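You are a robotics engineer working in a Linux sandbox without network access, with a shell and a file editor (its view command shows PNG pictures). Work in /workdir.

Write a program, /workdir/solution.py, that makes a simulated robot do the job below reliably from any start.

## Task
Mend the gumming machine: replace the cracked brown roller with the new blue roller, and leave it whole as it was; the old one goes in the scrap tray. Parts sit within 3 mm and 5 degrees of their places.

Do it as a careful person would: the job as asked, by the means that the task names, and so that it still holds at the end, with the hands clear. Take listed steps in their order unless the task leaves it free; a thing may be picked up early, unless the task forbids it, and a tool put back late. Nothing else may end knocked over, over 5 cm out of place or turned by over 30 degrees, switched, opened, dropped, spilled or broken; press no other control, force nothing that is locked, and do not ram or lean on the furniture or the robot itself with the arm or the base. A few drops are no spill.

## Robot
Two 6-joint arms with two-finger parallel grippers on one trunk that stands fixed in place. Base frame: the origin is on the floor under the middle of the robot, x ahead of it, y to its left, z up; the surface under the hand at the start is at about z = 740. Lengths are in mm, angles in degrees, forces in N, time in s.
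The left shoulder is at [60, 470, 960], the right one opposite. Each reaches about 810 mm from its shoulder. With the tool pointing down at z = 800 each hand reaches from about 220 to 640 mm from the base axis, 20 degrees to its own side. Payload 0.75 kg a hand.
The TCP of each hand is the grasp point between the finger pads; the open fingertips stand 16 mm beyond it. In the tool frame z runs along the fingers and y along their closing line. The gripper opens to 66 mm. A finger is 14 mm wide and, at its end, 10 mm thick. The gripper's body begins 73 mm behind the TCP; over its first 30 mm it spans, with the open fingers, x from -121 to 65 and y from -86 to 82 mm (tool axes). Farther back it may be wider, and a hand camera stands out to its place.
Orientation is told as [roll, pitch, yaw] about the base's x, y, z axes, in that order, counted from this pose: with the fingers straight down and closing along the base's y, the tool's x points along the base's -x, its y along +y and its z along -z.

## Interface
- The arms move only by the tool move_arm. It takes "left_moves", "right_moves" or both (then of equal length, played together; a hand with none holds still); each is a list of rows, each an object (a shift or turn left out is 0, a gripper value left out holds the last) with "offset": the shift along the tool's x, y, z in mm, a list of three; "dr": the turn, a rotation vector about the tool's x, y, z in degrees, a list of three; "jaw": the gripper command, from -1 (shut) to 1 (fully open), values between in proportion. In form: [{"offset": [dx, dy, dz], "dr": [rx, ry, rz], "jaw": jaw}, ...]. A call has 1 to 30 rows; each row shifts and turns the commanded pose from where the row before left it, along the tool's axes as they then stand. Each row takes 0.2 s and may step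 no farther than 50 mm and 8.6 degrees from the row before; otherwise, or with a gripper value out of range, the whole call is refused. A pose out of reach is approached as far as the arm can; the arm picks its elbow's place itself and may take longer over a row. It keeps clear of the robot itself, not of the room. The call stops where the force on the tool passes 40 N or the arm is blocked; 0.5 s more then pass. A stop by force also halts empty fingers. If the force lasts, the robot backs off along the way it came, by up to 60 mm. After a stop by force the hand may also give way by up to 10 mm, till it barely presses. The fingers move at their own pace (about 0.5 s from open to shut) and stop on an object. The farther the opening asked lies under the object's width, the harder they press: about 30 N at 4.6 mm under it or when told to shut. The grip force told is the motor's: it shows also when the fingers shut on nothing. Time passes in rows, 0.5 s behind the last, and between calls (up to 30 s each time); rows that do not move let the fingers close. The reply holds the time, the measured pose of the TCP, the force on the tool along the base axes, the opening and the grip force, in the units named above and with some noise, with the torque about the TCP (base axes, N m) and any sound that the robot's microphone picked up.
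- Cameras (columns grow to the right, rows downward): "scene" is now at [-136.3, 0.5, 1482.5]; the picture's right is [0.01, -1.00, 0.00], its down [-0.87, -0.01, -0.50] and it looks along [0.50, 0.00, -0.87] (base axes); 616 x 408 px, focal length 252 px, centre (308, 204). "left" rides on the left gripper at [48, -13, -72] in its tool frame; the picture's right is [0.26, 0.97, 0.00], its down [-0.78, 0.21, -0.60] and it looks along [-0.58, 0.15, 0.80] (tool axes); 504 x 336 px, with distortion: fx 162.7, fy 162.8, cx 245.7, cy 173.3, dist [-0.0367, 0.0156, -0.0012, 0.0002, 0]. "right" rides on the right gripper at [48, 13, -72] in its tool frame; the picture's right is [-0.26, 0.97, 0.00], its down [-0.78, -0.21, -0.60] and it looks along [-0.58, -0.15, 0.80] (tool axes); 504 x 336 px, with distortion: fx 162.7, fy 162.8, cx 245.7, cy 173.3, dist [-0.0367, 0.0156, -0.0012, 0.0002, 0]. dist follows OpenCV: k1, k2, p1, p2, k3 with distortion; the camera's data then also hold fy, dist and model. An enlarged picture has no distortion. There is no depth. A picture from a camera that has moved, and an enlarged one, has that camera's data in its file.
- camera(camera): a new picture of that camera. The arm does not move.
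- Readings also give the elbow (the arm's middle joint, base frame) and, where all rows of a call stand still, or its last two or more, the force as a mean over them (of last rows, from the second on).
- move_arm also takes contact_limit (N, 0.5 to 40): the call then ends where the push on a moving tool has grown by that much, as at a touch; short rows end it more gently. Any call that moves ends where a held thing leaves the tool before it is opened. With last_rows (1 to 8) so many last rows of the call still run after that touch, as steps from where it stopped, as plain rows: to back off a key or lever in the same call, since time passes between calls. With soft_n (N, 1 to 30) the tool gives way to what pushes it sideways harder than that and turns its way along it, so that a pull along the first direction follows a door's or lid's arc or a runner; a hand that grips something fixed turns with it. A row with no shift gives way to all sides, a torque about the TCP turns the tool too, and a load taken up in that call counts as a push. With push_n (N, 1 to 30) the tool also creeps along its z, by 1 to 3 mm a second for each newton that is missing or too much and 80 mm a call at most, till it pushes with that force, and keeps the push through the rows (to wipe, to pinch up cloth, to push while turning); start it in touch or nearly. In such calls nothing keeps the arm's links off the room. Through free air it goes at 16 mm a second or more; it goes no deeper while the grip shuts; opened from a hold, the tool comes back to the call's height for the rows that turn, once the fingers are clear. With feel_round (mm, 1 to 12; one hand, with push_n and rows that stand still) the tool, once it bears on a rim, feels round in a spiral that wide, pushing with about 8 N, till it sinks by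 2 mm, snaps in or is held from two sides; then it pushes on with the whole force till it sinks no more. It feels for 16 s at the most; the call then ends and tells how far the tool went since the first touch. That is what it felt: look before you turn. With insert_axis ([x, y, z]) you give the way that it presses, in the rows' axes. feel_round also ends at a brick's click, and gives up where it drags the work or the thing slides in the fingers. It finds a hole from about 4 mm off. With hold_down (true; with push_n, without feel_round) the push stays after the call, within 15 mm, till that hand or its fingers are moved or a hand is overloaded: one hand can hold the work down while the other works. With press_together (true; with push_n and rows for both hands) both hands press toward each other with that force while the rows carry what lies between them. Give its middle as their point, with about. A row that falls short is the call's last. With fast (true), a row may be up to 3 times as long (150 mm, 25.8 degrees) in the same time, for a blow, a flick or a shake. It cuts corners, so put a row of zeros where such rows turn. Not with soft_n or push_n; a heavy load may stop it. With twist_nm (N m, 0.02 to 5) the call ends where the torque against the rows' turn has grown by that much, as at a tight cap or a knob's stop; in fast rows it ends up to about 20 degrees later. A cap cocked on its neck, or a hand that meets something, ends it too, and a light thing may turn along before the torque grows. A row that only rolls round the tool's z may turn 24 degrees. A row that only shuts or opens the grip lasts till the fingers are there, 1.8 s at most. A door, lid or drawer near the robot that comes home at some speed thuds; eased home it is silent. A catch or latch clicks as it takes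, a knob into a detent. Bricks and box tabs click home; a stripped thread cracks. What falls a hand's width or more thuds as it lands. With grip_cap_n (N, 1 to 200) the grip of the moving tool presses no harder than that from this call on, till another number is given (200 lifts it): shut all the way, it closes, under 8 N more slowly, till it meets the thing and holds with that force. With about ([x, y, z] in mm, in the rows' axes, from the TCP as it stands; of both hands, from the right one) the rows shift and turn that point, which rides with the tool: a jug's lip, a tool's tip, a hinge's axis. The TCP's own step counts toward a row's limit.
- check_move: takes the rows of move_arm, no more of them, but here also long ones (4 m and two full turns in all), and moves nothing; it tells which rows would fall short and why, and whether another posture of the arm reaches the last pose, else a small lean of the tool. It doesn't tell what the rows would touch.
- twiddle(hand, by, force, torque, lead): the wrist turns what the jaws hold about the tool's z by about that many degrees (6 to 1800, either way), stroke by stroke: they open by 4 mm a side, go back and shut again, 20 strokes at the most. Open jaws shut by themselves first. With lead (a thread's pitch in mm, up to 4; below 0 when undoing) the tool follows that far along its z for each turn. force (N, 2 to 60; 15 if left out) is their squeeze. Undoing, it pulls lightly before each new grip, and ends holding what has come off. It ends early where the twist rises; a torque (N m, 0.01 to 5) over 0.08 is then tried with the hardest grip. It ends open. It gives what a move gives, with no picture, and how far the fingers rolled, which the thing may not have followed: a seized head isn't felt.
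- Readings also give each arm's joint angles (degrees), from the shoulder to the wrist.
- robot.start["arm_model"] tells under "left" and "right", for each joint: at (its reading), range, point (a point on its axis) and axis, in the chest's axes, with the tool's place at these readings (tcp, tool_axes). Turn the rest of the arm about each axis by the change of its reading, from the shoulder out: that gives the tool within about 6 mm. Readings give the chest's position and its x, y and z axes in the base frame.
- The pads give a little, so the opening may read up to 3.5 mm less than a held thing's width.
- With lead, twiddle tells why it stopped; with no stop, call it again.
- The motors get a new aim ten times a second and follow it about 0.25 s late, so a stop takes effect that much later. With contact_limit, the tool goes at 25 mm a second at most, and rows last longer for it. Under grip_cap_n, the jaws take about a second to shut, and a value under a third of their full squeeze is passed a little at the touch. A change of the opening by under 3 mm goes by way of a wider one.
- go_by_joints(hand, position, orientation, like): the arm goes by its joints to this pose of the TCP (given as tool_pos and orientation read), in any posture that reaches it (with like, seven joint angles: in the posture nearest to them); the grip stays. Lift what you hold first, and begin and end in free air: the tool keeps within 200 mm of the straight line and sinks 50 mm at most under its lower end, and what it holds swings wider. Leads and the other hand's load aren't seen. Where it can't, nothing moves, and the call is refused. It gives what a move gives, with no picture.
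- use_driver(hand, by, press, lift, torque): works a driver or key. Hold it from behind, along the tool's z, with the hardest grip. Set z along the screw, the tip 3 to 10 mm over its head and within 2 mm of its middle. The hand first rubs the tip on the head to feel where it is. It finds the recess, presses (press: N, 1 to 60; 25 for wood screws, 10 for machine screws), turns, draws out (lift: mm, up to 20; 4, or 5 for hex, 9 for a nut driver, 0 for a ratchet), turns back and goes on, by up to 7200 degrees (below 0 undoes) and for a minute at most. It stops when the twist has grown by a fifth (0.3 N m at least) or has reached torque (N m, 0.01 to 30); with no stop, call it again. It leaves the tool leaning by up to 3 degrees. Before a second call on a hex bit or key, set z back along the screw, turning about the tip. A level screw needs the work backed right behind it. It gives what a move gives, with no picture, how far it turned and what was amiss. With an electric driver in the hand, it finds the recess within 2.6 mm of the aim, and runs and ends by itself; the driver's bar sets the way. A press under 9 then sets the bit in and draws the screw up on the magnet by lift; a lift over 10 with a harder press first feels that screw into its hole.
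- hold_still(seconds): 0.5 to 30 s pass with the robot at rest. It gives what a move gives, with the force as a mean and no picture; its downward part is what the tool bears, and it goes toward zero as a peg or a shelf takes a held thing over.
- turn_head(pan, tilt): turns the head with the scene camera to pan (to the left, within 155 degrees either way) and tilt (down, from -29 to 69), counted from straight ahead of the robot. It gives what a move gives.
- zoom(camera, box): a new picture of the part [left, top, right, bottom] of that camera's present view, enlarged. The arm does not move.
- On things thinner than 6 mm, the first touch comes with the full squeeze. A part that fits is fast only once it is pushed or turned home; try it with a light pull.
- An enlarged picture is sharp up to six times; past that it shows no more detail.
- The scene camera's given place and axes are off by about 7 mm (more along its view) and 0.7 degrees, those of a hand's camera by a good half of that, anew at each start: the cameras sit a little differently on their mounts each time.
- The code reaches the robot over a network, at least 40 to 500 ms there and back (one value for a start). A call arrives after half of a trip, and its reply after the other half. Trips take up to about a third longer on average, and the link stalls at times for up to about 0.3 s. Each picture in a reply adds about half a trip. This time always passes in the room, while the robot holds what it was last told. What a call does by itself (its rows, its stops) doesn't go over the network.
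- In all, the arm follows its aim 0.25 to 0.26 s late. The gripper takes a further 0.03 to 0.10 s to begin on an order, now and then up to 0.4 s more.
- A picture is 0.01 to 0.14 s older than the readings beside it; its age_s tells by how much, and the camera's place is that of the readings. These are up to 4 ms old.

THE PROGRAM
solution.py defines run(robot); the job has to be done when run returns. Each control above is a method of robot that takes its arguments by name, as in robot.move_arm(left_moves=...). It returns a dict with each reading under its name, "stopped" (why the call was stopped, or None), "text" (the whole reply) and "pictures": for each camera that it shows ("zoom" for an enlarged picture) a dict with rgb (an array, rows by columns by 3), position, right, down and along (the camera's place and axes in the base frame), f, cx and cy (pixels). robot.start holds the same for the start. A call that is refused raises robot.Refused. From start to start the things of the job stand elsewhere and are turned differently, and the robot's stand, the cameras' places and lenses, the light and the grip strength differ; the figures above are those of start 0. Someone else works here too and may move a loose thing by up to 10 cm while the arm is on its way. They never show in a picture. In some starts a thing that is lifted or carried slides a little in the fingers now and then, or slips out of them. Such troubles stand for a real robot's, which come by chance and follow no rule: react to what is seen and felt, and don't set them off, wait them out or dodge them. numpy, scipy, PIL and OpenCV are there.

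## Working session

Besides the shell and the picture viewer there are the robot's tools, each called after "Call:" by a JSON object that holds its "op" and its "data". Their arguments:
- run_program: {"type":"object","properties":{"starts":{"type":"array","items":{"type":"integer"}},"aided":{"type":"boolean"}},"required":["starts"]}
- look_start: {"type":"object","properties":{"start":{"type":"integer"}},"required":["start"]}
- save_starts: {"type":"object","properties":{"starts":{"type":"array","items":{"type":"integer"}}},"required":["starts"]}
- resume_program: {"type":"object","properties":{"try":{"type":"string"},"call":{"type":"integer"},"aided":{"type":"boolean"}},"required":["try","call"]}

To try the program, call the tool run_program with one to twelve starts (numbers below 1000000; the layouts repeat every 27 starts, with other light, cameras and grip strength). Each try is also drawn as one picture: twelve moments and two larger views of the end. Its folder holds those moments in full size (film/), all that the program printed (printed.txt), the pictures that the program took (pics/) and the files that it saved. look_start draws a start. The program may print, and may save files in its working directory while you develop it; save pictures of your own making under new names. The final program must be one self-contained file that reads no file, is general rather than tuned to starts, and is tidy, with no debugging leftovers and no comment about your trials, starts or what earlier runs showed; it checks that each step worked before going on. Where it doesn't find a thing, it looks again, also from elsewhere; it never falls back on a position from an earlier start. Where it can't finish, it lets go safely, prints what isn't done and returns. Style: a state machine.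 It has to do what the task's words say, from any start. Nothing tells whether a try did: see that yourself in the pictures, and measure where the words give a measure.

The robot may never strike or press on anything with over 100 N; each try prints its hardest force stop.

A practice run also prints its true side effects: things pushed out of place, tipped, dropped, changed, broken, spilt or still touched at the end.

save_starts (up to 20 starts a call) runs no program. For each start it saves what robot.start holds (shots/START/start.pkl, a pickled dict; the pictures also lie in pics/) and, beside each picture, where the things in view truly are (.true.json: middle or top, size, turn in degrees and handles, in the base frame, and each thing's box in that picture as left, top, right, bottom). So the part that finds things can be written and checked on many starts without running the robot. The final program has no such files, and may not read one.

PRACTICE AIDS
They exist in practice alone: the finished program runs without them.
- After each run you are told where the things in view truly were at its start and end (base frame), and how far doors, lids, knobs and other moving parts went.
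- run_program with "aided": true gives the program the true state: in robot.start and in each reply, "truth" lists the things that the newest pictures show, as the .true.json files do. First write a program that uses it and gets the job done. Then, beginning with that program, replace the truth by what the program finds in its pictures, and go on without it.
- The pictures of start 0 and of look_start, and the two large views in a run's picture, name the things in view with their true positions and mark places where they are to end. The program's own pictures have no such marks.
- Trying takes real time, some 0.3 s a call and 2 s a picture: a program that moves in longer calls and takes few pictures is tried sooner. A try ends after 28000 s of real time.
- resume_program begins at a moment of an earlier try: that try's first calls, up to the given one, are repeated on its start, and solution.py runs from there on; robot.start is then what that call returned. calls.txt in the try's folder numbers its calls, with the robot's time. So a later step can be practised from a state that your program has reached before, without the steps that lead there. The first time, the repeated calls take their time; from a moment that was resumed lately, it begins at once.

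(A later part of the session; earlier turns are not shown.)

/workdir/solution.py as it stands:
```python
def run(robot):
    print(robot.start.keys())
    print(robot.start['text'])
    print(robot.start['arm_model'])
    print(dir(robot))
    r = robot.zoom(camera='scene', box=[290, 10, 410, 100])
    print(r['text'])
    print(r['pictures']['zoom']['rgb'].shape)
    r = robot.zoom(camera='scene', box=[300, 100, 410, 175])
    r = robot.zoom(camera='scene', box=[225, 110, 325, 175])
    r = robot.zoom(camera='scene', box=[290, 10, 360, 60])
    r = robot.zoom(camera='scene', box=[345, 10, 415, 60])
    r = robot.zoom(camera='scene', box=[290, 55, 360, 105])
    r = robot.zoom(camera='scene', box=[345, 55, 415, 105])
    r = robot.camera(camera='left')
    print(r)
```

View /workdir/pics/sheet.png

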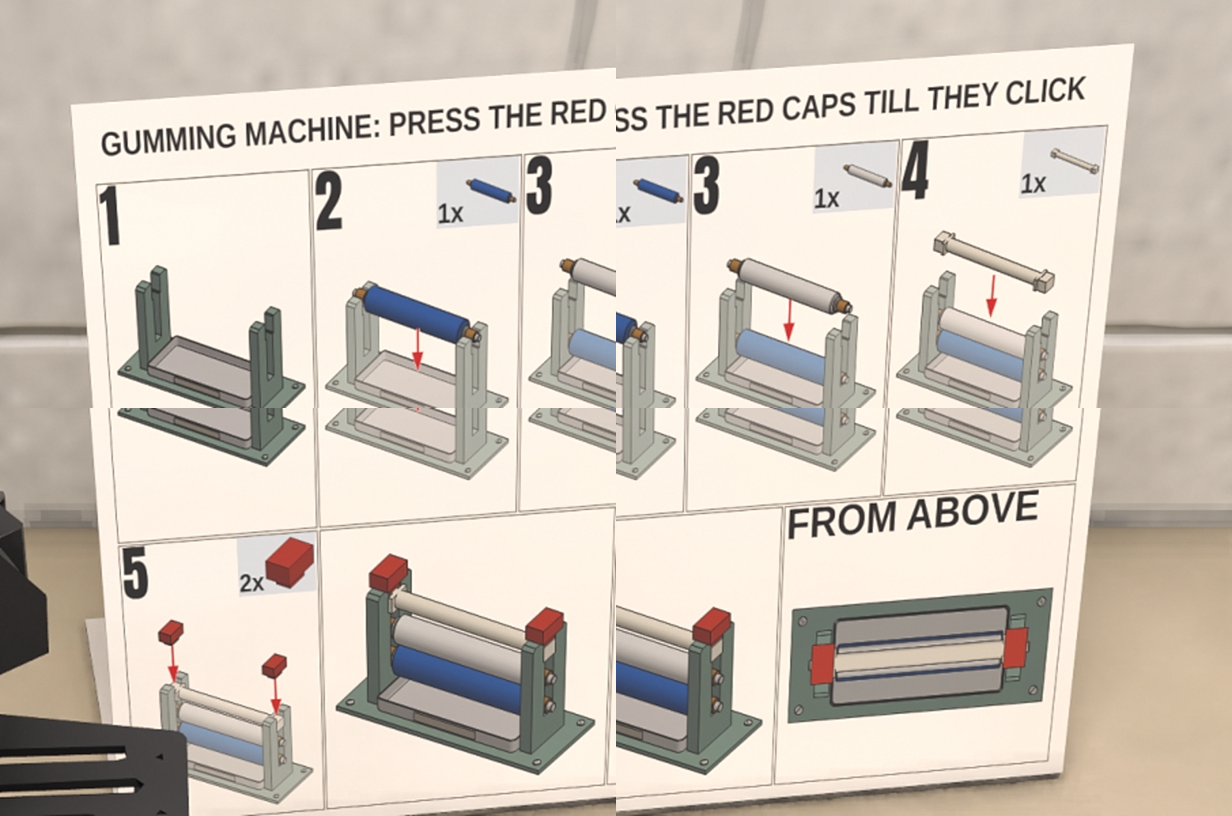

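```bash
cd /workdir; python3 - <<'EOF'
from PIL import Image, ImageDraw
import pickle, numpy as np
for k in range(2):
    o=Image.new('RGB',(616*3,408*3))
    for i in range(9):
        s=1+k*9+i
        st=pickle.load(open(f'/workdir/shots/{s}/start.pkl','rb'))
        im=Image.fromarray(st['pictures']['scene']['rgb'])
        ImageDraw.Draw(im).text((5,5),str(s),fill=(255,0,0))
        o.paste(im,((i%3)*616,(i//3)*408))
    o.save(f'pics/starts{k}.png')
for s in range(20):
    st=pickle.load(open(f'/workdir/shots/{s}/start.pkl','rb'))
    p=st['pictures']; print(s,p['scene']['position'],p['scene']['f'],p['left']['f'],p['left']['cx'],p['left']['cy'],p['right']['f'],p['right']['cx'],st['chest position'])
EOF
```

```text
0 [-1.3630e+02  5.0000e-01  1.4825e+03] 252.4 162.7 245.7 173.3 162.7 245.7 [0.1, -0.1, 959.9]
1 [-118.3    3.5 1506.2] 253.6 162.7 245.7 173.3 162.7 245.7 [0.1, 0.2, 959.9]
2 [-116.5    2.2 1509.7] 238.9 162.7 245.7 173.3 162.7 245.7 [0.1, -0.1, 960.2]
3 [-120.9   -4.7 1501.9] 272.8 162.7 245.7 173.3 162.7 245.7 [0.1, -0.2, 960.0]
4 [-130.   -37.4 1500.8] 233.2 162.7 245.7 173.3 162.7 245.7 [0.3, -0.1, 959.9]
5 [-1.2950e+02  4.0000e-01  1.4897e+03] 242.0 162.7 245.7 173.3 162.7 245.7 [0.0, -0.1, 959.9]
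6 [-129.5    2.6 1489.8] 286.2 162.7 245.7 173.3 162.7 245.7 [-0.1, 0.0, 960.0]
7 [-128.9   13.3 1491.8] 286.7 162.7 245.7 173.3 162.7 245.7 [-0.0, -0.1, 960.0]
8 [-135.1  -17.5 1485.9] 287.8 162.7 245.7 173.3 162.7 245.7 [0.0, 0.0, 960.0]
9 [-120.   -19.  1506.7] 274.7 162.7 245.7 173.3 162.7 245.7 [0.0, 0.0, 960.0]
10 [-123.6   19.7 1496.5] 248.8 162.7 245.7 173.3 162.7 245.7 [0.0, -0.0, 960.1]
11 [-122.1  -14.5 1501.7] 263.0 162.7 245.7 173.3 162.7 245.7 [-0.0, 0.1, 960.1]
12 [-119.2    4.6 1504.7] 231.5 162.7 245.7 173.3 162.7 245.7 [-0.0, -0.1, 959.9]
13 [-119.8   -6.3 1503.8] 276.2 162.7 245.7 173.3 162.7 245.7 [0.2, 0.1, 960.0]
14 [-126.5  -26.8 1499.6] 234.0 162.7 245.7 173.3 162.7 245.7 [-0.0, -0.1, 960.0]
15 [-137.3    4.3 1481.7] 237.9 162.7 245.7 173.3 162.7 245.7 [0.1, -0.2, 960.1]
16 [-125.5    8.  1495.5] 297.2 162.7 245.7 173.3 162.7 245.7 [0.2, -0.0, 960.0]
17 [-137.6    9.2 1481.7] 286.0 162.7 245.7 173.3 162.7 245.7 [0.3, 0.1, 960.0]
18 [-127.   -19.1 1491.4] 291.7 162.7 245.7 173.3 162.7 245.7 [-0.2, -0.1, 959.9]
19 [-135.9   -3.  1482.9] 243.7 162.7 245.7 173.3 162.7 245.7 [0.0, 0.1, 960.0]
```

View /workdir/pics/starts0.png

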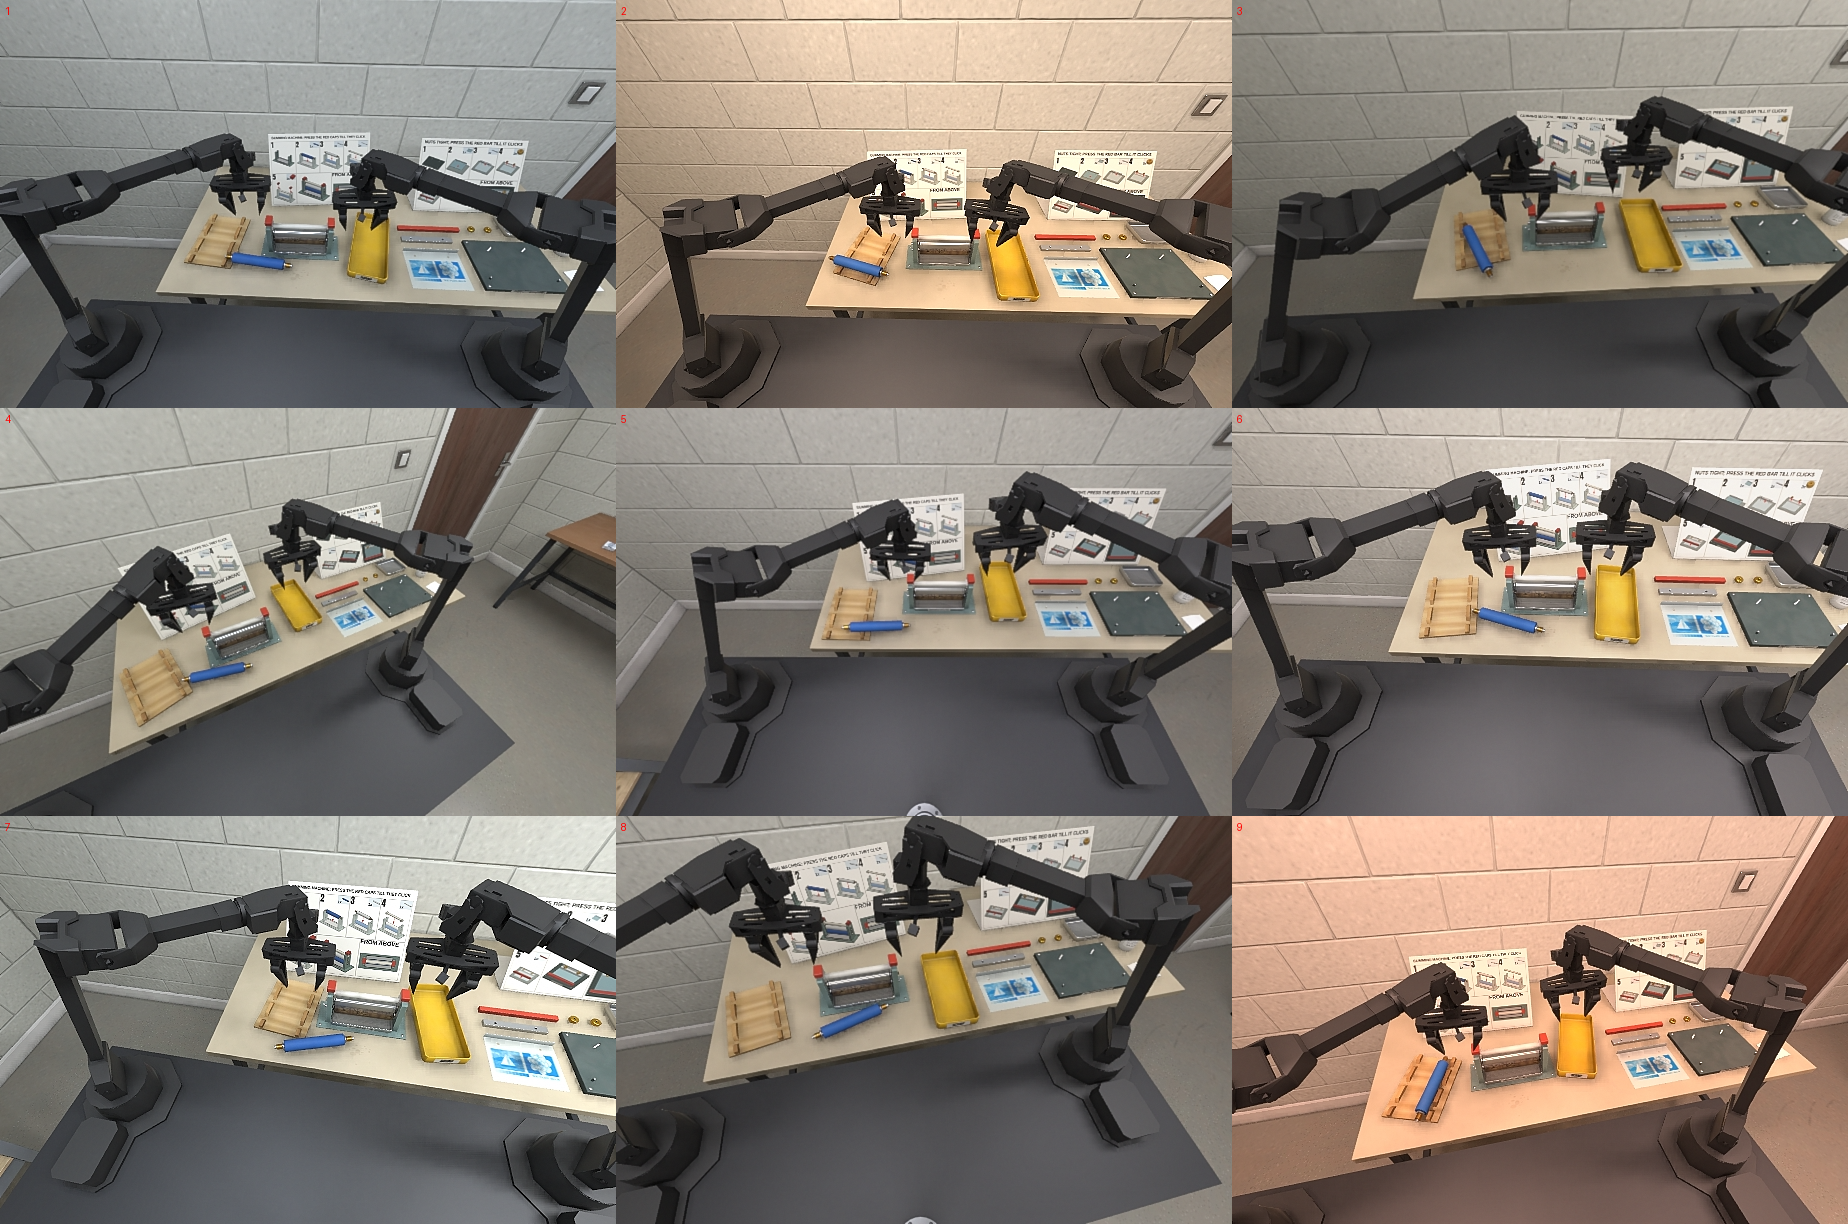

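```bash
mkdir -p /workdir/dev; cd /workdir; cat > dev/kin.py <<'EOF'
import numpy as np, pickle
from scipy.spatial.transform import Rotation as Rot
np.set_printoptions(precision=2, suppress=True, linewidth=150)
for s in (0,5):
    st=pickle.load(open(f'/workdir/shots/{s}/start.pkl','rb'))
    for h in ('left','right'):
        m=st['arm_model'][h]
        P=np.array(m['point']);A=np.array(m['axis']);at=np.array(m['at'])
        # bring to zero
        pts=list(P)+[np.array(m['tcp'])]; ax=list(A); T=np.array(m['tool_axes']).T
        for j in range(7):
            if np.linalg.norm(ax[j])<.5: continue
            R=Rot.from_rotvec(-np.radians(at[j])*ax[j]/np.linalg.norm(ax[j])).as_matrix()
            for k in range(j+1,8): pts[k]=pts[j]+R@(pts[k]-pts[j])
            for k in range(j+1,7): ax[k]=R@ax[k]
            T=R@T
        print(h); print(np.c_[np.array(pts[:7]),np.array(ax)]); print(pts[7]); print(T)
EOF
python3 dev/kin.py
cat > dev/base.py <<'EOF'
import numpy as np, pickle, time
from scipy.spatial.transform import Rotation as Rot
np.set_printoptions(precision=1, suppress=True, linewidth=170)
R0 = np.diag([-1., 1., -1.])
def rpy2R(o): return Rot.from_euler('xyz', o, degrees=True).as_matrix() @ R0
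def R2rpy(R): return Rot.from_matrix(R @ R0).as_euler('xyz', degrees=True)
class Dev:
    def __init__(s, robot):
        s.r = robot; s.last = robot.start; s.cmd = {}; s.log = []
        for h in ('left', 'right'): s.sync(h)
    def meas(s, h): return np.array(s.last[h + '_tool_pos'], float), rpy2R(s.last[h + '_orientation'])
    def sync(s, h): s.cmd[h] = s.meas(h)
    def rows(s, h, p, R, step=30, rstep=6, jaw=None):
        p0, Ra = s.cmd[h]
        rv = Rot.from_matrix(Ra.T @ R).as_rotvec(degrees=True)
        n = int(max(1, np.ceil(np.linalg.norm(p - p0) / step), np.ceil(np.linalg.norm(rv) / rstep)))
        out = []; Rc = Ra
        for i in range(n):
            row = dict(offset=(Rc.T @ (p - p0) / n).tolist(), dr=(rv / n).tolist())
            if jaw is not None: row['jaw'] = jaw
            out.append(row); Rc = Rc @ Rot.from_rotvec(rv / n, degrees=True).as_matrix()
        return out
    def go(s, h, p, R=None, step=30, rstep=6, jaw=None, tail=0, **kw):
        p = np.array(p, float)
        if R is None: R = s.cmd[h][1]
        rows = s.rows(h, p, R, step, rstep, jaw) + [dict(offset=[0, 0, 0])] * tail
        while rows:
            s.last = s.r.move_arm(**{h + '_moves': rows[:30]}, **kw); rows = rows[30:]
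            if s.last['stopped']: break
        s.cmd[h] = (p, R); s.show(h); return s.last
    def show(s, h):
        p, R = s.meas(h); pc, Rc = s.cmd[h]
        print('%5.1f' % s.last['time'], h, 'cmd', pc, 'err', p - pc, 'rot', Rot.from_matrix(R @ Rc.T).as_rotvec(degrees=True), 'F', s.last[h + '_ft_force'], 'op', s.last[h + '_opening'], s.last[h + '_grasp_force'], 'q', s.last[h + '_joint angles'], s.last['stopped'], list(s.last.get('pictures', {})))
def orient(axis, close):
    z = np.array(axis, float); z /= np.linalg.norm(z)
    y = np.array(close, float); y = y - z * (y @ z); y /= np.linalg.norm(y)
    return np.c_[np.cross(y, z), y, z]
def proj(pic, P):
    d = np.array(P, float) - pic['position']
    x = d @ pic['right'] / (d @ pic['along']); y = d @ pic['down'] / (d @ pic['along'])
    if 'dist' in pic:
        k1, k2, p1, p2, k3 = pic['dist']; r2 = x * x + y * y; g = 1 + k1 * r2 + k2 * r2 ** 2
        x, y = x * g + 2 * p1 * x * y + p2 * (r2 + 2 * x * x), y * g + p1 * (r2 + 2 * y * y) + 2 * p2 * x * y
    return np.stack([pic['cx'] + pic['f'] * x, pic['cy'] + pic.get('fy', pic['f']) * y], -1)
def zoom_at(robot, cam, pic, P, k=6):
    H, W = pic['rgb'].shape[:2]; u, v = proj(pic, P); w, h = W / k / 2, H / k / 2
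    u = np.clip(u, w, W - w); v = np.clip(v, h, H - h)
    return robot.zoom(camera=cam, box=[float(u - w), float(v - h), float(u + w), float(v + h)])
EOF
cat dev/base.py > solution.py; cat >> solution.py <<'EOF'
def run(robot):
    d = Dev(robot)
    M = np.array([452., -55, 819])
    r = d.go('left', [330, 250, 1000], rpy2R([0, 0, -90]))
    print(r['text'])
    r = d.go('left', [330, 250, 1000])
    r = d.go('left', [330, 250, 1000])
    r = d.go('right', [400, -200, 960], rpy2R([0, 0, 90]))
    r = d.go('right', [400, -200, 960])
    sc = robot.camera(camera='scene')['pictures']['scene']
    zoom_at(robot, 'scene', sc, [400, -200, 1030], 4)
    zoom_at(robot, 'scene', sc, [330, 250, 1070], 4)
    for i in range(4): d.go('right', d.cmd['right'][0] + [2, 0, 0])
    for i in range(4): d.go('right', d.cmd['right'][0] + [-2, 0, 0])
    for i in range(4): d.go('right', d.cmd['right'][0] + [0, 0, 2])
    for i in range(4): d.go('right', d.cmd['right'][0] + [0, 0, -2])
    r = d.go('right', [452, -100, 930], orient([0, .3, -1], [-1, 0, 0]))
    pic = robot.camera(camera='right')['pictures']['right']
    for P in ([452, 50, 860], [452, -160, 860], [452, -55, 830]):
        z = zoom_at(robot, 'right', pic, P, 3)
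    print(z['text'], {k: v for k, v in z['pictures']['zoom'].items() if k != 'rgb'}, z['pictures']['zoom']['rgb'].shape)
    print(robot.check_move(right_moves=[dict(offset=[-100, 0, 0]), dict(offset=[-100, 0, 0])]))
EOF
```

```text
left
[[ 60.   470.   -48.     0.     0.    -1.  ]
 [ 60.   470.     0.     0.     1.     0.  ]
 [ 60.   470.     0.     0.     0.     0.  ]
 [119.55 470.01 299.97   0.     1.    -0.  ]
 [119.5  469.94 499.97   0.     0.    -1.  ]
 [119.47 469.94 600.     0.     1.     0.  ]
 [119.49 470.01 704.74  -0.    -0.    -1.  ]]
[119.41 469.96 799.76]
[[ 1.  0. -0.]
 [-0.  1.  0.]
 [ 0.  0.  1.]]
right
[[  60.   -470.    -48.1     0.      0.      1.  ]
 [  60.   -470.      0.      0.      1.      0.  ]
 [  60.   -470.      0.      0.      0.      0.  ]
 [ 119.58 -470.01  300.04    0.      1.     -0.  ]
 [ 119.64 -470.03  500.03   -0.      0.      1.  ]
 [ 119.68 -470.02  599.99    0.      1.     -0.  ]
 [ 119.62 -470.02  704.71    0.      0.      1.  ]]
[ 119.65 -469.98  799.72]
[[ 1. -0. -0.]
 [ 0.  1.  0.]
 [ 0. -0.  1.]]
left
[[ 60.   470.   -48.1    0.     0.    -1.  ]
 [ 60.   470.     0.     0.     1.     0.  ]
 [ 60.   470.     0.     0.     0.     0.  ]
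 [119.6  470.02 300.01   0.     1.     0.  ]
 [119.59 469.95 499.94  -0.    -0.    -1.  ]
 [119.58 470.03 599.93   0.     1.    -0.  ]
 [119.6  469.98 704.66  -0.    -0.    -1.  ]]
[119.51 469.95 799.69]
[[ 1.  0. -0.]
 [-0.  1.  0.]
 [ 0. -0.  1.]]
right
[[  60.   -470.    -48.      0.      0.      1.  ]
 [  60.   -470.      0.      0.      1.      0.  ]
 [  60.   -470.      0.      0.      0.      0.  ]
 [ 119.58 -469.96  299.96    0.      1.      0.  ]
 [ 119.48 -469.96  499.91   -0.      0.      1.  ]
 [ 119.54 -469.97  599.94   -0.      1.     -0.  ]
 [ 119.5  -469.96  704.66   -0.      0.      1.  ]]
[ 119.43 -469.97  799.68]
[[ 1. -0. -0.]
 [ 0.  1.  0.]
 [ 0. -0.  1.]]
```

Call:
{"op": "run_program", "data": {"starts": [2]}}

```text
start 2: the program ran to its end; ended at 24 s after 30 calls; force stops 0; side effects: none; picture: runs/003_start2/film.png
truly, at the start (base frame, mm): new blue roller middle [388.0, 254.0, 770.0], turned -106.0 degrees; steel roller middle [452.0, -55.0, 819.0], turned -90.0 degrees; gum pipe middle [452.0, -55.0, 853.0], turned -90.0 degrees; keeper cap middle [452.0, 50.0, 874.0], turned -90.0 degrees; keeper cap middle [452.0, -160.0, 874.0], turned -90.0 degrees; cracked brown roller middle [452.0, -55.0, 786.0], turned -90.0 degrees; scrap top [426.0, -293.0, 744.0], turned -91.0 degrees; roller rest middle [460.0, 233.0, 750.0], turned -106.0 degrees; scrap tray middle [426.0, -293.0, 757.0], turned -91.0 degrees; leaflet middle [747.0, 54.0, 873.0], turned -86.0 degrees
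truly, at the end (base frame, mm): new blue roller middle [388.0, 254.0, 770.0], turned -106.0 degrees; steel roller middle [452.0, -55.0, 819.0], turned -90.0 degrees; gum pipe middle [452.0, -55.0, 853.0], turned -90.0 degrees; keeper cap middle [452.0, 50.0, 874.0], turned -90.0 degrees; keeper cap middle [452.0, -160.0, 874.0], turned -90.0 degrees; cracked brown roller middle [452.0, -55.0, 786.0], turned -90.0 degrees; scrap top [426.0, -293.0, 744.0], turned -91.0 degrees; scrap tray middle [426.0, -293.0, 757.0], turned -91.0 degrees; roller rest middle [460.0, 233.0, 750.0], turned -106.0 degrees; leaflet middle [747.0, 54.0, 873.0], turned -86.0 degrees
0.1  0.1 -1.4] rot [0.1 0.2 0. ] F [0.9, 0.8, -0.2] op 65.9 0.0 q [38.0, 17.3, 0.0, 86.2, 0.2, 76.6, -52.0] None []
 15.1 right cmd [ 402. -200.  960.] err [ 1.9 -0.5 -3.1] rot [ 0.1  0.2 -0.1] F [5.3, 3.1, 1.0] op 65.9 0.1 q [38.0, 17.3, 0.0, 86.6, 0.2, 76.3, -52.0] None []
 15.9 right cmd [ 400. -200.  960.] err [ 2.9 -1.3 -4.5] rot [ 0.   0.4 -0.1] F [5.4, 2.9, 0.8] op 65.9 0.1 q [38.0, 17.3, 0.0, 86.9, 0.2, 76.2, -52.0] None []
 16.7 right cmd [ 400. -200.  962.] err [ 1.7 -1.1 -6.5] rot [-0.2  0.6 -0.1] F [5.2, 2.6, -1.0] op 65.9 0.0 q [38.1, 17.3, 0.0, 86.9, 0.2, 76.4, -51.8] None []
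 17.4 right cmd [ 400. -200.  964.] err [ 0.6 -1.8 -8.3] rot [-0.4  0.8 -0.1] F [2.7, 2.3, -2.3] op 65.9 0.1 q [38.1, 17.3, 0.0, 86.9, 0.2, 76.8, -51.8] None []
 18.2 right cmd [ 400. -200.  966.] err [-0.3 -2.5 -9.3] rot [-0.5  1.  -0.1] F [1.7, 0.6, -3.2] op 65.9 0.0 q [38.1, 17.2, 0.0, 86.9, 0.2, 77.2, -51.8] None []
 19.0 right cmd [ 400. -200.  968.] err [-0.6 -2.5 -9.9] rot [-0.6  1.2 -0.1] F [0.6, -0.4, -3.9] op 65.9 0.0 q [38.1, 17.1, 0.0, 86.6, 0.2, 77.6, -51.8] None []
 19.8 right cmd [ 400. -200.  966.] err [-0.1 -2.  -7.4] rot [-0.5  1.  -0.1] F [3.6, 1.5, -1.6] op 65.9 0.1 q [38.1, 17.1, 0.0, 86.6, 0.2, 77.4, -51.8] None []
 20.5 right cmd [ 400. -200.  964.] err [ 0.5 -1.5 -5.2] rot [-0.3  0.7 -0.1] F [1.6, 0.7, -1.4] op 65.9 0.1 q [38.2, 17.0, 0.0, 86.6, 0.2, 77.1, -51.8] None []
 21.3 right cmd [ 400. -200.  962.] err [ 1.6 -0.8 -3.1] rot [-0.1  0.5 -0.1] F [2.2, 1.1, -1.1] op 65.9 0.0 q [38.2, 17.0, 0.0, 86.6, 0.2, 76.8, -51.8] None []
 22.1 right cmd [ 400. -200.  960.] err [ 2.1 -0.5 -2. ] rot [ 0.1  0.3 -0.1] F [4.5, 2.7, 1.1] op 65.9 0.0 q [38.2, 17.0, 0.0, 86.8, 0.2, 76.4, -51.8] None []
 23.4 right cmd [ 452. -100.  930.] err [-0.3 -5.2 -1.4] rot [-0.7  0.7 -0.4] F [-5.2, -4.4, -1.0] op 65.9 0.1 q [38.2, 31.5, 0.0, 70.8, 13.8, 68.6, -55.4] None []
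2.92 times; it has an f, cx and cy of its own {'position': array([ 440.4, -169.9,  984.2]), 'right': array([-1. ,  0.3,  0.1]), 'down': array([0.2, 0.6, 0.8]), 'along': array([ 0.2,  0.8, -0.6]), 'f': 474.7, 'cx': 239.5, 'cy': 299.0, 'age_s': 0.032} (332, 504, 3)
{'stopped': None, 'text': 'right hand would fall short: row 2 (row 2: the arm is stretched; short by 92.0 mm and 0.0 degrees; no clear posture reaches the last pose from here)', 'right hand would fall short': 'row 2 (row 2: the arm is stretched; short by 92.0 mm and 0.0 degrees; no clear posture reaches the last pose from here)', 'pictures': {}}
```

```bash
cd /workdir; head -32 runs/003_start2/printed.txt; ls runs/003_start2/pics | grep png; cat > dev/sheet.py <<'EOF'
import sys, glob
from PIL import Image, ImageDraw
def sheet(files, out, cols=2, scale=1.0):
    ims=[Image.open(f).convert('RGB') for f in files]
    ims=[im.resize((int(im.width*scale),int(im.height*scale)),Image.LANCZOS) for im in ims]
    W=max(i.width for i in ims);H=max(i.height for i in ims)
    o=Image.new('RGB',(cols*W,H*((len(ims)+cols-1)//cols)))
    for i,(im,f) in enumerate(zip(ims,files)):
        ImageDraw.Draw(im).text((4,4),f.split('/')[-1][:-4],fill=(255,0,255))
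        o.paste(im,((i%cols)*W,(i//cols)*H))
    o.save(out)
if __name__=='__main__':
    # sheet.py run cols scale idx...
    run=glob.glob(f'/workdir/runs/{int(sys.argv[1]):03d}_*')[0]
    allf=sorted(glob.glob(run+'/pics/*.png'))
    fs=[]
    for a in sys.argv[4:]:
        if a=='all': fs+=[f for f in allf if '/000_' not in f]
        elif '-' in a:
            lo,hi=map(int,a.split('-')); fs+=[f for f in allf if lo<=int(f.split('/')[-1].split('_')[0])<=hi]
        else: fs+=glob.glob(run+f'/pics/{int(a):03d}_*.png')
    sheet(fs,'/workdir/pics/sheet.png',int(sys.argv[2]),float(sys.argv[3]))
EOF
python3 dev/sheet.py 3 3 1 all
```

```text
  3.6 left cmd [ 330.  250. 1000.] err [ 1.8 -2.8 -1.7] rot [-0.1  0.4  0.3] F [5.3, -5.0, 1.3] op 66.1 0.1 q [39.2, -0.1, 0.0, 102.1, 0.3, 78.4, -50.7] None []
time: 3.6
left_tool_pos: [331.8, 247.2, 998.3]
left_orientation: [-0.4, -0.1, -89.7]
left_ft_force: [5.3, -5.0, 1.3]
left_moment: [-0.03, 0.01, 0.09]
left_opening: 66.1
left_grasp_force: 0.1
left_joint angles: [39.2, -0.1, 0.0, 102.1, 0.3, 78.4, -50.7]
left_elbow: [105.3, 431.5, 1257.4]
right_tool_pos: [320.7, -150.6, 1008.8]
right_orientation: [-1.1, 0.5, 0.2]
right_ft_force: [-0.1, -0.6, -0.5]
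right_moment: [-0.03, 0.09, 0.0]
right_opening: 65.9
right_grasp_force: 0.1
right_joint angles: [50.9, 11.6, 0.0, 84.9, -0.2, 84.7, 50.6]
right_elbow: [136.3, -377.2, 1243.3]
left joints allow a turn about the tool's z of: [120.0, -220.0]
chest position: [0.1, -0.1, 960.2]
chest axes: [[1.0, 0.0, 0.0], [0.0, 1.0, 0.0], [0.0, 0.0, 1.0]]
head pan, tilt: [1.4, 40.9]
  4.3 left cmd [ 330.  250. 1000.] err [ 1.6 -2.6 -1.4] rot [-0.1  0.4  0.2] F [4.8, -3.2, -0.2] op 66.1 0.1 q [39.2, -0.2, 0.0, 102.1, 0.3, 78.4, -50.8] None []
  5.1 left cmd [ 330.  250. 1000.] err [ 1.5 -2.5 -1.4] rot [-0.1  0.4  0.2] F [3.8, -3.6, 0.7] op 66.1 0.0 q [39.1, -0.2, 0.0, 102.1, 0.3, 78.4, -50.8] None []
  8.7 right cmd [ 400. -200.  960.] err [-0.9  1.8  4.2] rot [ 0.5 -0.5 -0.2] F [0.5, 0.7, 2.4] op 65.9 0.0 q [38.7, 16.0, 0.0, 87.1, 0.1, 76.2, -51.2] None []
  9.4 right cmd [ 400. -200.  960.] err [-1.   1.9  4. ] rot [ 0.6 -0.4 -0.1] F [0.6, 2.0, 1.8] op 65.9 0.1 q [38.6, 16.0, 0.0, 87.1, 0.1, 76.2, -51.3] None []
 10.5 right cmd [ 402. -200.  960.] err [-3.   1.6  1.1] rot [ 0.3 -0.1 -0. ] F [-3.6, -3.1, -0.3] op 65.9 0.0 q [38.6, 16.4, 0.0, 87.1, 0.1, 76.2, -51.4] None []
 11.3 right cmd [ 404. -200.  960.] err [-3.8  0.3  0.1] rot [0.1 0.1 0. ] F [-7.1, -3.9, -1.8] op 65.9 0.1 q [38.4, 16.7, 0.0, 86.9, 0.2, 76.4, -51.7] None []
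 12.1 right cmd [ 406. -200.  960.] err [-4.  -0.2 -1. ] rot [0.1 0.2 0. ] F [-6.4, -3.3, -1.7] op 65.9 0.0 q [38.2, 17.0, 0.0, 86.6, 0.2, 76.5, -51.9] None []
 12.8 right cmd [ 408. -200.  960.] err [-3.9  0.3 -1.4] rot [0.1 0.2 0. ] F [-5.7, -3.6, -1.1] op 65.9 0.0 q [38.0, 17.3, 0.0, 86.3, 0.2, 76.5, -52.0] None []
 13.6 right cmd [ 406. -200.  960.] err [-2.   0.1 -1.4] rot [0.1 0.2 0. ] F [-5.4, -4.0, -0.8] op 65.9 0.1 q [38.0, 17.3, 0.0, 86.2, 0.2, 76.6, -52.0] None []
 14.4 right cmd [ 404. -200.  960.] err [ 0.1  0.1 -1.4] rot [0.1 0.2 0. ] F [0.9, 0.8, -0.2] op 65.9 0.0 q [38.0, 17.3, 0.0, 86.2, 0.2, 76.6, -52.0] None []
000_left.png
000_right.png
000_scene.png
007_scene.png
008_zoom.png
009_zoom.png
029_right.png
030_zoom.png
031_zoom.png
032_zoom.png
```

View /workdir/pics/sheet.png

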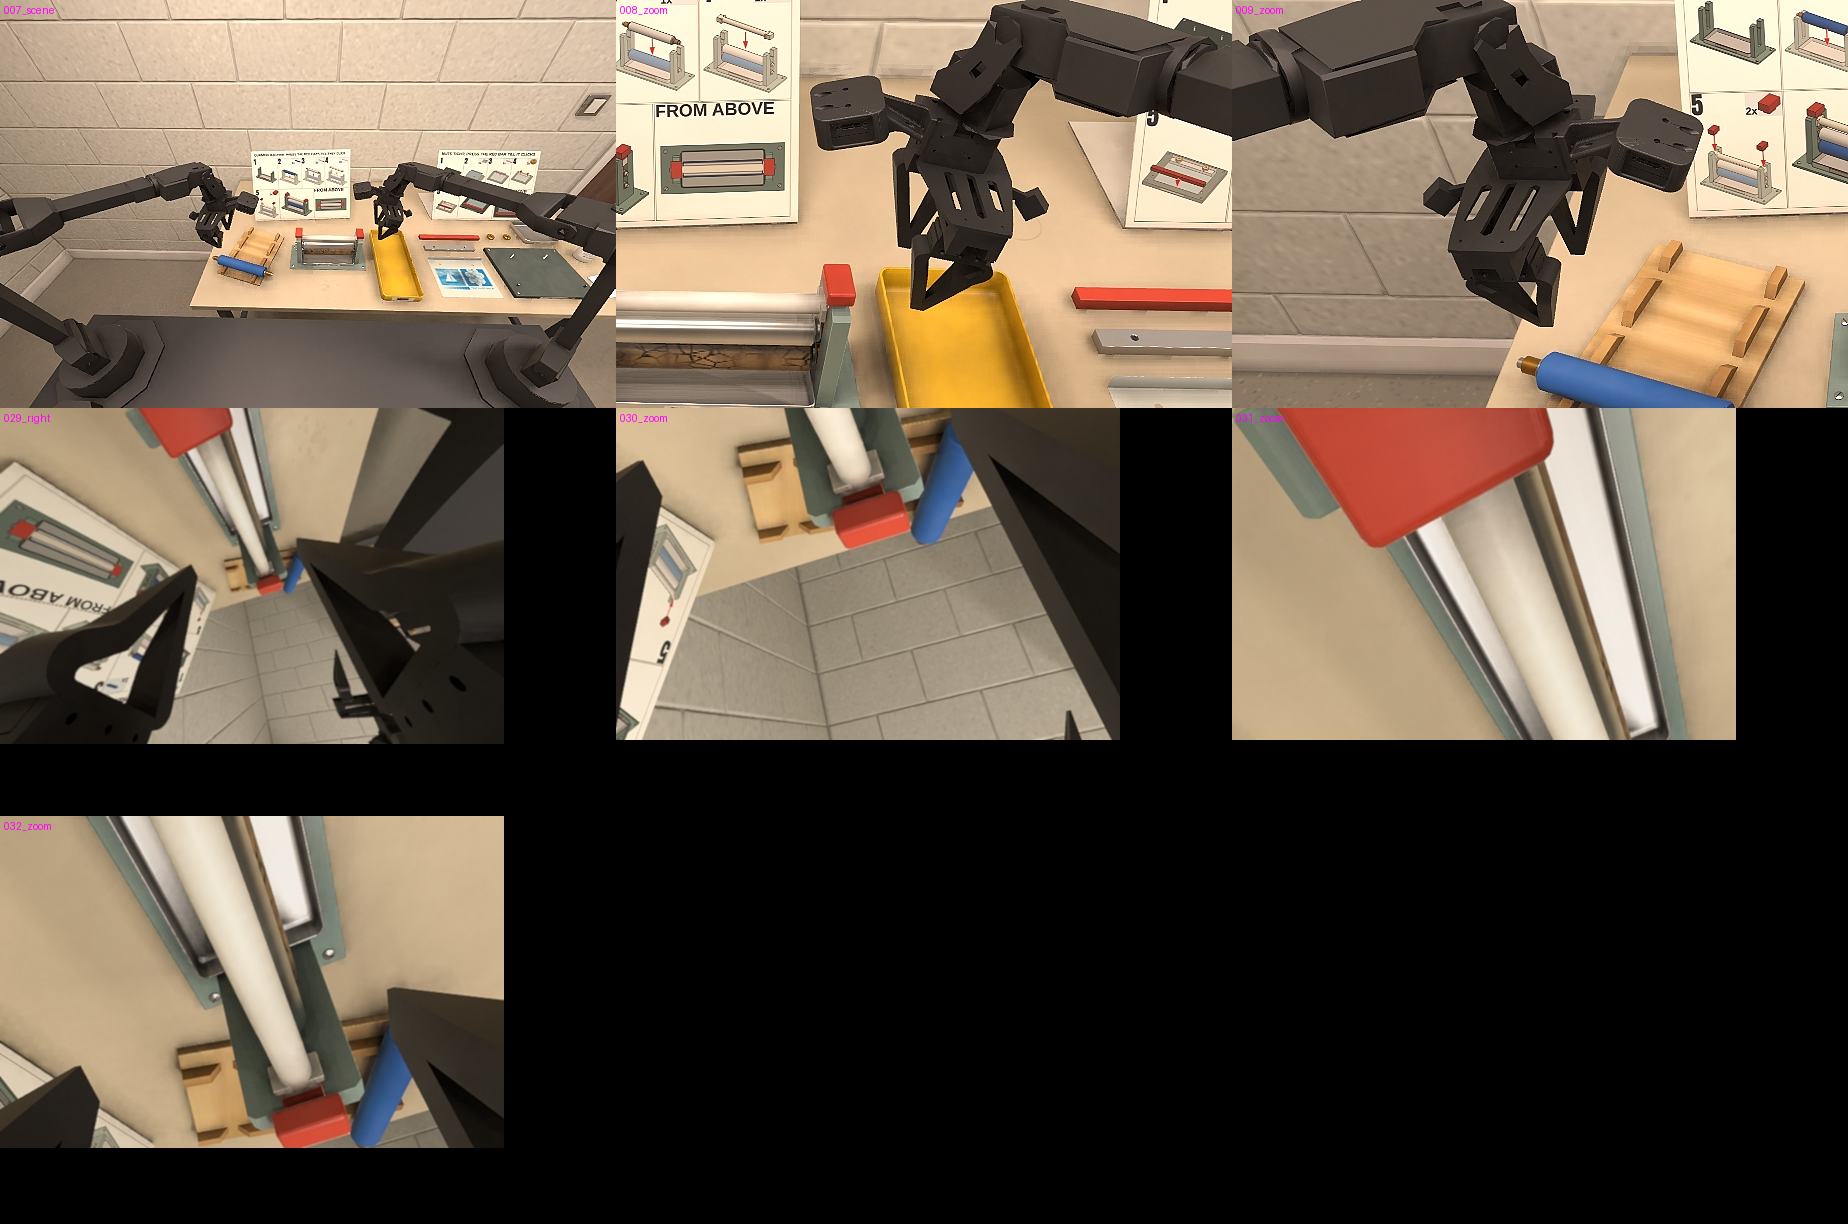

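```bash
cd /workdir; cat >> dev/base.py <<'EOF'
def Rz(a): c, s = np.cos(a), np.sin(a); return np.array([[c, -s, 0], [s, c, 0], [0, 0, 1.]])
def Ry(a): c, s = np.cos(a), np.sin(a); return np.array([[c, 0, s], [0, 1., 0], [-s, 0, c]])
def fk(h, q):
    s = -1 if h == 'left' else 1
    q = np.radians(q); A = Rz(s * q[0])
    W = np.array([60, -s * 470, 960]) + A @ (Ry(q[1]) @ [59.55, 0, 300] + Ry(q[1] + q[2]) @ [0, 0, 300])
    R = A @ Ry(q[1] + q[2]) @ Rz(s * q[3]) @ Ry(q[4]) @ Rz(s * q[5])
    return W + 199.7 * R[:, 2], R
def ik(h, p, R):
    s = -1 if h == 'left' else 1
    W = np.array(p) - 199.7 * R[:, 2] - [60, -s * 470, 960]
    a = np.arctan2(W[1], W[0]); r = np.hypot(W[0], W[1]); D = np.hypot(r, W[2]); L = np.hypot(59.55, 300); o = np.arctan2(59.55, 300)
    c = (D * D - L * L - 9e4) / (2 * L * 300)
    if c > 1: return None
    e = np.arccos(c); q2 = np.arctan2(r, W[2]) - np.arctan2(300 * np.sin(e), L + 300 * np.cos(e)) - o; q3 = e + o
    M = (Rz(a) @ Ry(q2 + q3)).T @ R
    return np.degrees([s * a, q2, q3, s * np.arctan2(M[1, 2], M[0, 2]), np.arccos(M[2, 2]), s * np.arctan2(M[2, 1], -M[2, 0])])
def point_at(cam, tgt, up):
    z = np.array(tgt, float) - cam; z /= np.linalg.norm(z)
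    x = np.array(up, float); x = x - z * (x @ z); x /= np.linalg.norm(x)
    R = np.c_[x, np.cross(z, x), z] @ Ry(np.radians(10))
    return np.array(cam) - R @ [48, 0, -72], R
def shots(robot, cam, pts, k=6, full=True):
    pic = robot.camera(camera=cam)['pictures'][cam]
    for P in pts: zoom_at(robot, cam, pic, P, k)
    return pic
EOF
cat > /tmp/t.py <<'EOF'
exec(open('/workdir/dev/base.py').read())
print(ik('right',[452,-100,930], orient([0, .3, -1], [-1, 0, 0])))
for h,c,t,u in [('right',[452,-350,930],[452,-160,840],[0,0,-1]),('right',[300,-280,950],[452,-160,840],[0,0,-1]),('right',[270,-160,880],[452,-160,840],[0,0,-1]),('right',[400,-100,1040],[452,-100,840],[-1,0,0]),('left',[452,230,930],[452,50,840],[0,0,-1]),('left',[270,50,880],[452,50,840],[0,0,-1])]:
    p,R=point_at(np.array(c,float),t,u); print(p,R2rpy(R),ik(h,p,R))
EOF
python3 /tmp/t.py
cat dev/base.py > solution.py; cat >> solution.py <<'EOF'
def run(robot):
    d = Dev(robot)
    robot.turn_head(pan=-3, tilt=50)
    d.go('left', [300, 330, 1050], rpy2R([0, 0, -30]))
    d.go('right', [300, -330, 1050], rpy2R([0, 0, 30]))
    shots(robot, 'scene', [[452, -55, 810], [460, 233, 750], [426, -293, 750]])
    for h,c,t,u in [('right',[452,-350,930],[452,-160,840],[0,0,-1]),('right',[300,-280,950],[452,-160,840],[0,0,-1]),('right',[270,-160,890],[452,-160,840],[0,0,-1]),('right',[400,-100,1040],[452,-100,840],[-1,0,0])]:
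        p, R = point_at(np.array(c, float), t, u)
        d.go(h, p + [0, 0, 60], R); d.go(h, p, R)
        shots(robot, h, [t], 2.5)
        d.go(h, p + [0, 0, 60], R)
    d.go('right', [300, -330, 1050], rpy2R([0, 0, 30]))
    for h,c,t,u in [('left',[460,200,1040],[460,233,750],[-1,0,0]),('left',[460,400,930],[460,233,750],[0,0,-1])]:
        p, R = point_at(np.array(c, float), t, u)
        d.go(h, p + [0, 0, 60], R); d.go(h, p, R)
        shots(robot, h, [t], 2.2)
        d.go(h, p + [0, 0, 60], R)
EOF
```

```text
[ 38.6  31.6  70.5  14.   67.9 -55.6]
[ 452.  -263.5  927.5] [  0.  -54.7  90. ] [   6.3   19.2  107.8   63.3   65.1 -119. ]
[ 367.6 -226.7  941.1] [  0.  -50.4  38.3] [  38.4   -8.9  140.  -177.1    1.5  177.2]
[ 354.9 -160.   896.9] [  0.  -67.6   0. ] [ 70.4  20.3 125.4 -92.7  60.7 142.5]
[ 453.6 -100.   972.1] [ 0.  -4.6  0. ] [44.4 37.2 51.2 -3.2 88.3 44.4]
[452.  143.6 925.7] [  0.  -53.4 -90. ] [  23.    23.8   99.7   66.4   53.8 -108. ]
[354.9  50.  896.9] [  0.  -67.6   0. ] [ 75.3  33.4  99.6 -82.5  64.4 128.4]
```

Call:
{"op": "run_program", "data": {"starts": [2]}}

```text
start 2: the program ran to its end; ended at 39 s after 38 calls; force stops 0; side effects: none; picture: runs/004_start2/film.png
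truly, at the start (base frame, mm): new blue roller middle [388.0, 254.0, 770.0], turned -106.0 degrees; steel roller middle [452.0, -55.0, 819.0], turned -90.0 degrees; gum pipe middle [452.0, -55.0, 853.0], turned -90.0 degrees; keeper cap middle [452.0, 50.0, 874.0], turned -90.0 degrees; keeper cap middle [452.0, -160.0, 874.0], turned -90.0 degrees; cracked brown roller middle [452.0, -55.0, 786.0], turned -90.0 degrees; scrap top [426.0, -293.0, 744.0], turned -91.0 degrees; roller rest middle [460.0, 233.0, 750.0], turned -106.0 degrees; scrap tray middle [426.0, -293.0, 757.0], turned -91.0 degrees; leaflet middle [747.0, 54.0, 873.0], turned -86.0 degrees
truly, at the end (base frame, mm): new blue roller middle [388.0, 254.0, 770.0], turned -106.0 degrees; steel roller middle [452.0, -55.0, 819.0], turned -90.0 degrees; gum pipe middle [452.0, -55.0, 853.0], turned -90.0 degrees; keeper cap middle [452.0, 50.0, 874.0], turned -90.0 degrees; keeper cap middle [452.0, -160.0, 874.0], turned -90.0 degrees; cracked brown roller middle [452.0, -55.0, 786.0], turned -90.0 degrees; scrap top [426.0, -293.0, 744.0], turned -91.0 degrees; roller rest middle [460.0, 233.0, 750.0], turned -106.0 degrees; scrap tray middle [426.0, -293.0, 757.0], turned -91.0 degrees; test plate middle [377.0, -533.0, 749.0], turned -90.0 degrees; leaflet middle [747.0, 54.0, 873.0], turned -86.0 degrees; head clamp bar middle [502.0, -533.0, 746.0], turned -90.0 degrees
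38.1, -16.2, 0.0, 133.5, 1.2, 12.5, -0.6] None []
 14.8 right cmd [ 367.6 -226.7  941.1] err [1.9 0.6 4.9] rot [ 0.5 -0.3 -0.3] F [2.2, 0.6, 2.8] op 65.9 0.0 q [38.3, -9.3, 0.0, 139.5, 1.9, -1.1, -1.7] None []
 16.0 right cmd [ 367.6 -226.7 1001.1] err [-4.4  0.1 -7.2] rot [-0.1  0.7  0.3] F [-0.9, 0.6, -3.0] op 65.9 0.1 q [38.7, -16.5, 0.0, 134.6, 0.5, 12.2, -0.2] None []
 18.1 right cmd [ 355.6 -160.   962.5] err [ 0.6 -2.8  0.5] rot [-0.3 -0.1  0.3] F [-1.2, -5.1, 1.9] op 65.9 0.0 q [69.3, 8.6, 0.0, 123.0, -82.7, 58.4, 124.4] None []
 19.1 right cmd [ 355.6 -160.   902.5] err [2.6 0.4 5.7] rot [ 0.7 -0.3 -0.2] F [0.4, 1.3, 2.1] op 65.9 0.0 q [69.3, 17.3, 0.0, 124.5, -89.3, 57.8, 137.6] None []
 20.3 right cmd [ 355.6 -160.   962.5] err [ 0.2 -3.1 -6.6] rot [-0.5  0.2 -0.3] F [0.6, -1.8, -3.1] op 65.9 0.1 q [69.4, 9.7, 0.0, 123.0, -82.7, 58.7, 125.4] None []
 23.0 right cmd [ 453.6 -100.  1032.1] err [-1.4  0.9  0.4] rot [-0.1 -0.  -0.2] F [-8.7, -8.5, -3.4] op 65.9 0.1 q [44.6, 40.6, 0.0, 33.4, -3.4, 102.8, 43.9] None []
 24.0 right cmd [ 453.6 -100.   972.1] err [ -0.7   1.6 -11.9] rot [-1.   1.1  0.3] F [7.7, 8.0, 1.4] op 65.9 0.1 q [44.5, 38.8, 0.0, 50.6, -3.1, 88.8, 44.1] None []
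 25.2 right cmd [ 453.6 -100.  1032.1] err [-0.9  1.9 -3.1] rot [ 0.   0.1 -0.1] F [-6.8, -6.8, -3.9] op 65.9 0.0 q [44.6, 40.6, 0.0, 34.2, -3.2, 102.1, 43.9] None []
 27.7 right cmd [ 300. -330. 1050.] err [ 1.1  4.  -0.9] rot [ 0.1  0.2 -0.1] F [3.0, 3.0, 1.8] op 65.9 0.0 q [30.7, -14.7, 0.0, 107.8, 0.2, 87.0, 0.8] None []
 30.3 left cmd [ 494.8  209.  1021.3] err [0.6 1.4 0.6] rot [-0.4  0.2 -0.3] F [-5.9, 2.6, -1.8] op 66.1 0.1 q [30.8, 51.6, 0.0, 15.3, 0.0, 125.0, 31.1] None []
 31.3 left cmd [494.8 209.  961.3] err [ 1.3  0.9 -8.9] rot [ 0.2  1.2 -0.2] F [13.1, -7.7, 0.8] op 66.1 0.1 q [30.8, 44.7, 0.0, 42.4, 0.0, 106.0, 31.1] None []
 32.5 left cmd [ 494.8  209.  1021.3] err [0.1 1.6 0.2] rot [-0.4  0.3 -0.2] F [-6.6, 5.3, -1.6] op 66.1 0.1 q [30.8, 50.4, 0.0, 17.8, 0.0, 123.8, 31.2] None []
 36.4 left cmd [460.  320.6 955.6] err [ 1.7 -2.3  4.2] rot [-0.5 -0.4  0.2] F [0.3, -0.7, 1.3] op 66.1 0.1 q [6.0, 12.8, 0.0, 99.3, 36.1, 68.0, -98.0] None []
 37.4 left cmd [460.  320.6 895.6] err [ 1.1 -2.9  5.8] rot [-0.7 -0.3 -0.3] F [1.0, -0.2, 2.1] op 66.1 0.1 q [5.9, 17.8, 0.0, 104.3, 39.2, 60.4, -105.2] None []
 38.6 left cmd [460.  320.6 955.6] err [-3.2 -2.9 -7.5] rot [-0.8  1.3 -0.5] F [-0.2, 0.0, -4.0] op 66.1 0.0 q [6.0, 13.8, 0.0, 100.3, 36.5, 68.2, -98.8] None []
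```

```bash
cd /workdir; python3 dev/sheet.py 4 3 1 all; ls runs/004*/pics | grep png | tr '\n' ' '
```

```text
000_left.png 000_right.png 000_scene.png 005_scene.png 006_zoom.png 007_zoom.png 008_zoom.png 011_right.png 012_zoom.png 017_right.png 018_zoom.png 023_right.png 024_zoom.png 029_right.png 030_zoom.png 036_left.png 037_zoom.png 042_left.png 043_zoom.png 
```

```bash
cd /workdir; python3 dev/sheet.py 4 3 1 6 7 8 12 18 24 30 37 43
```

```text
(no output)
```

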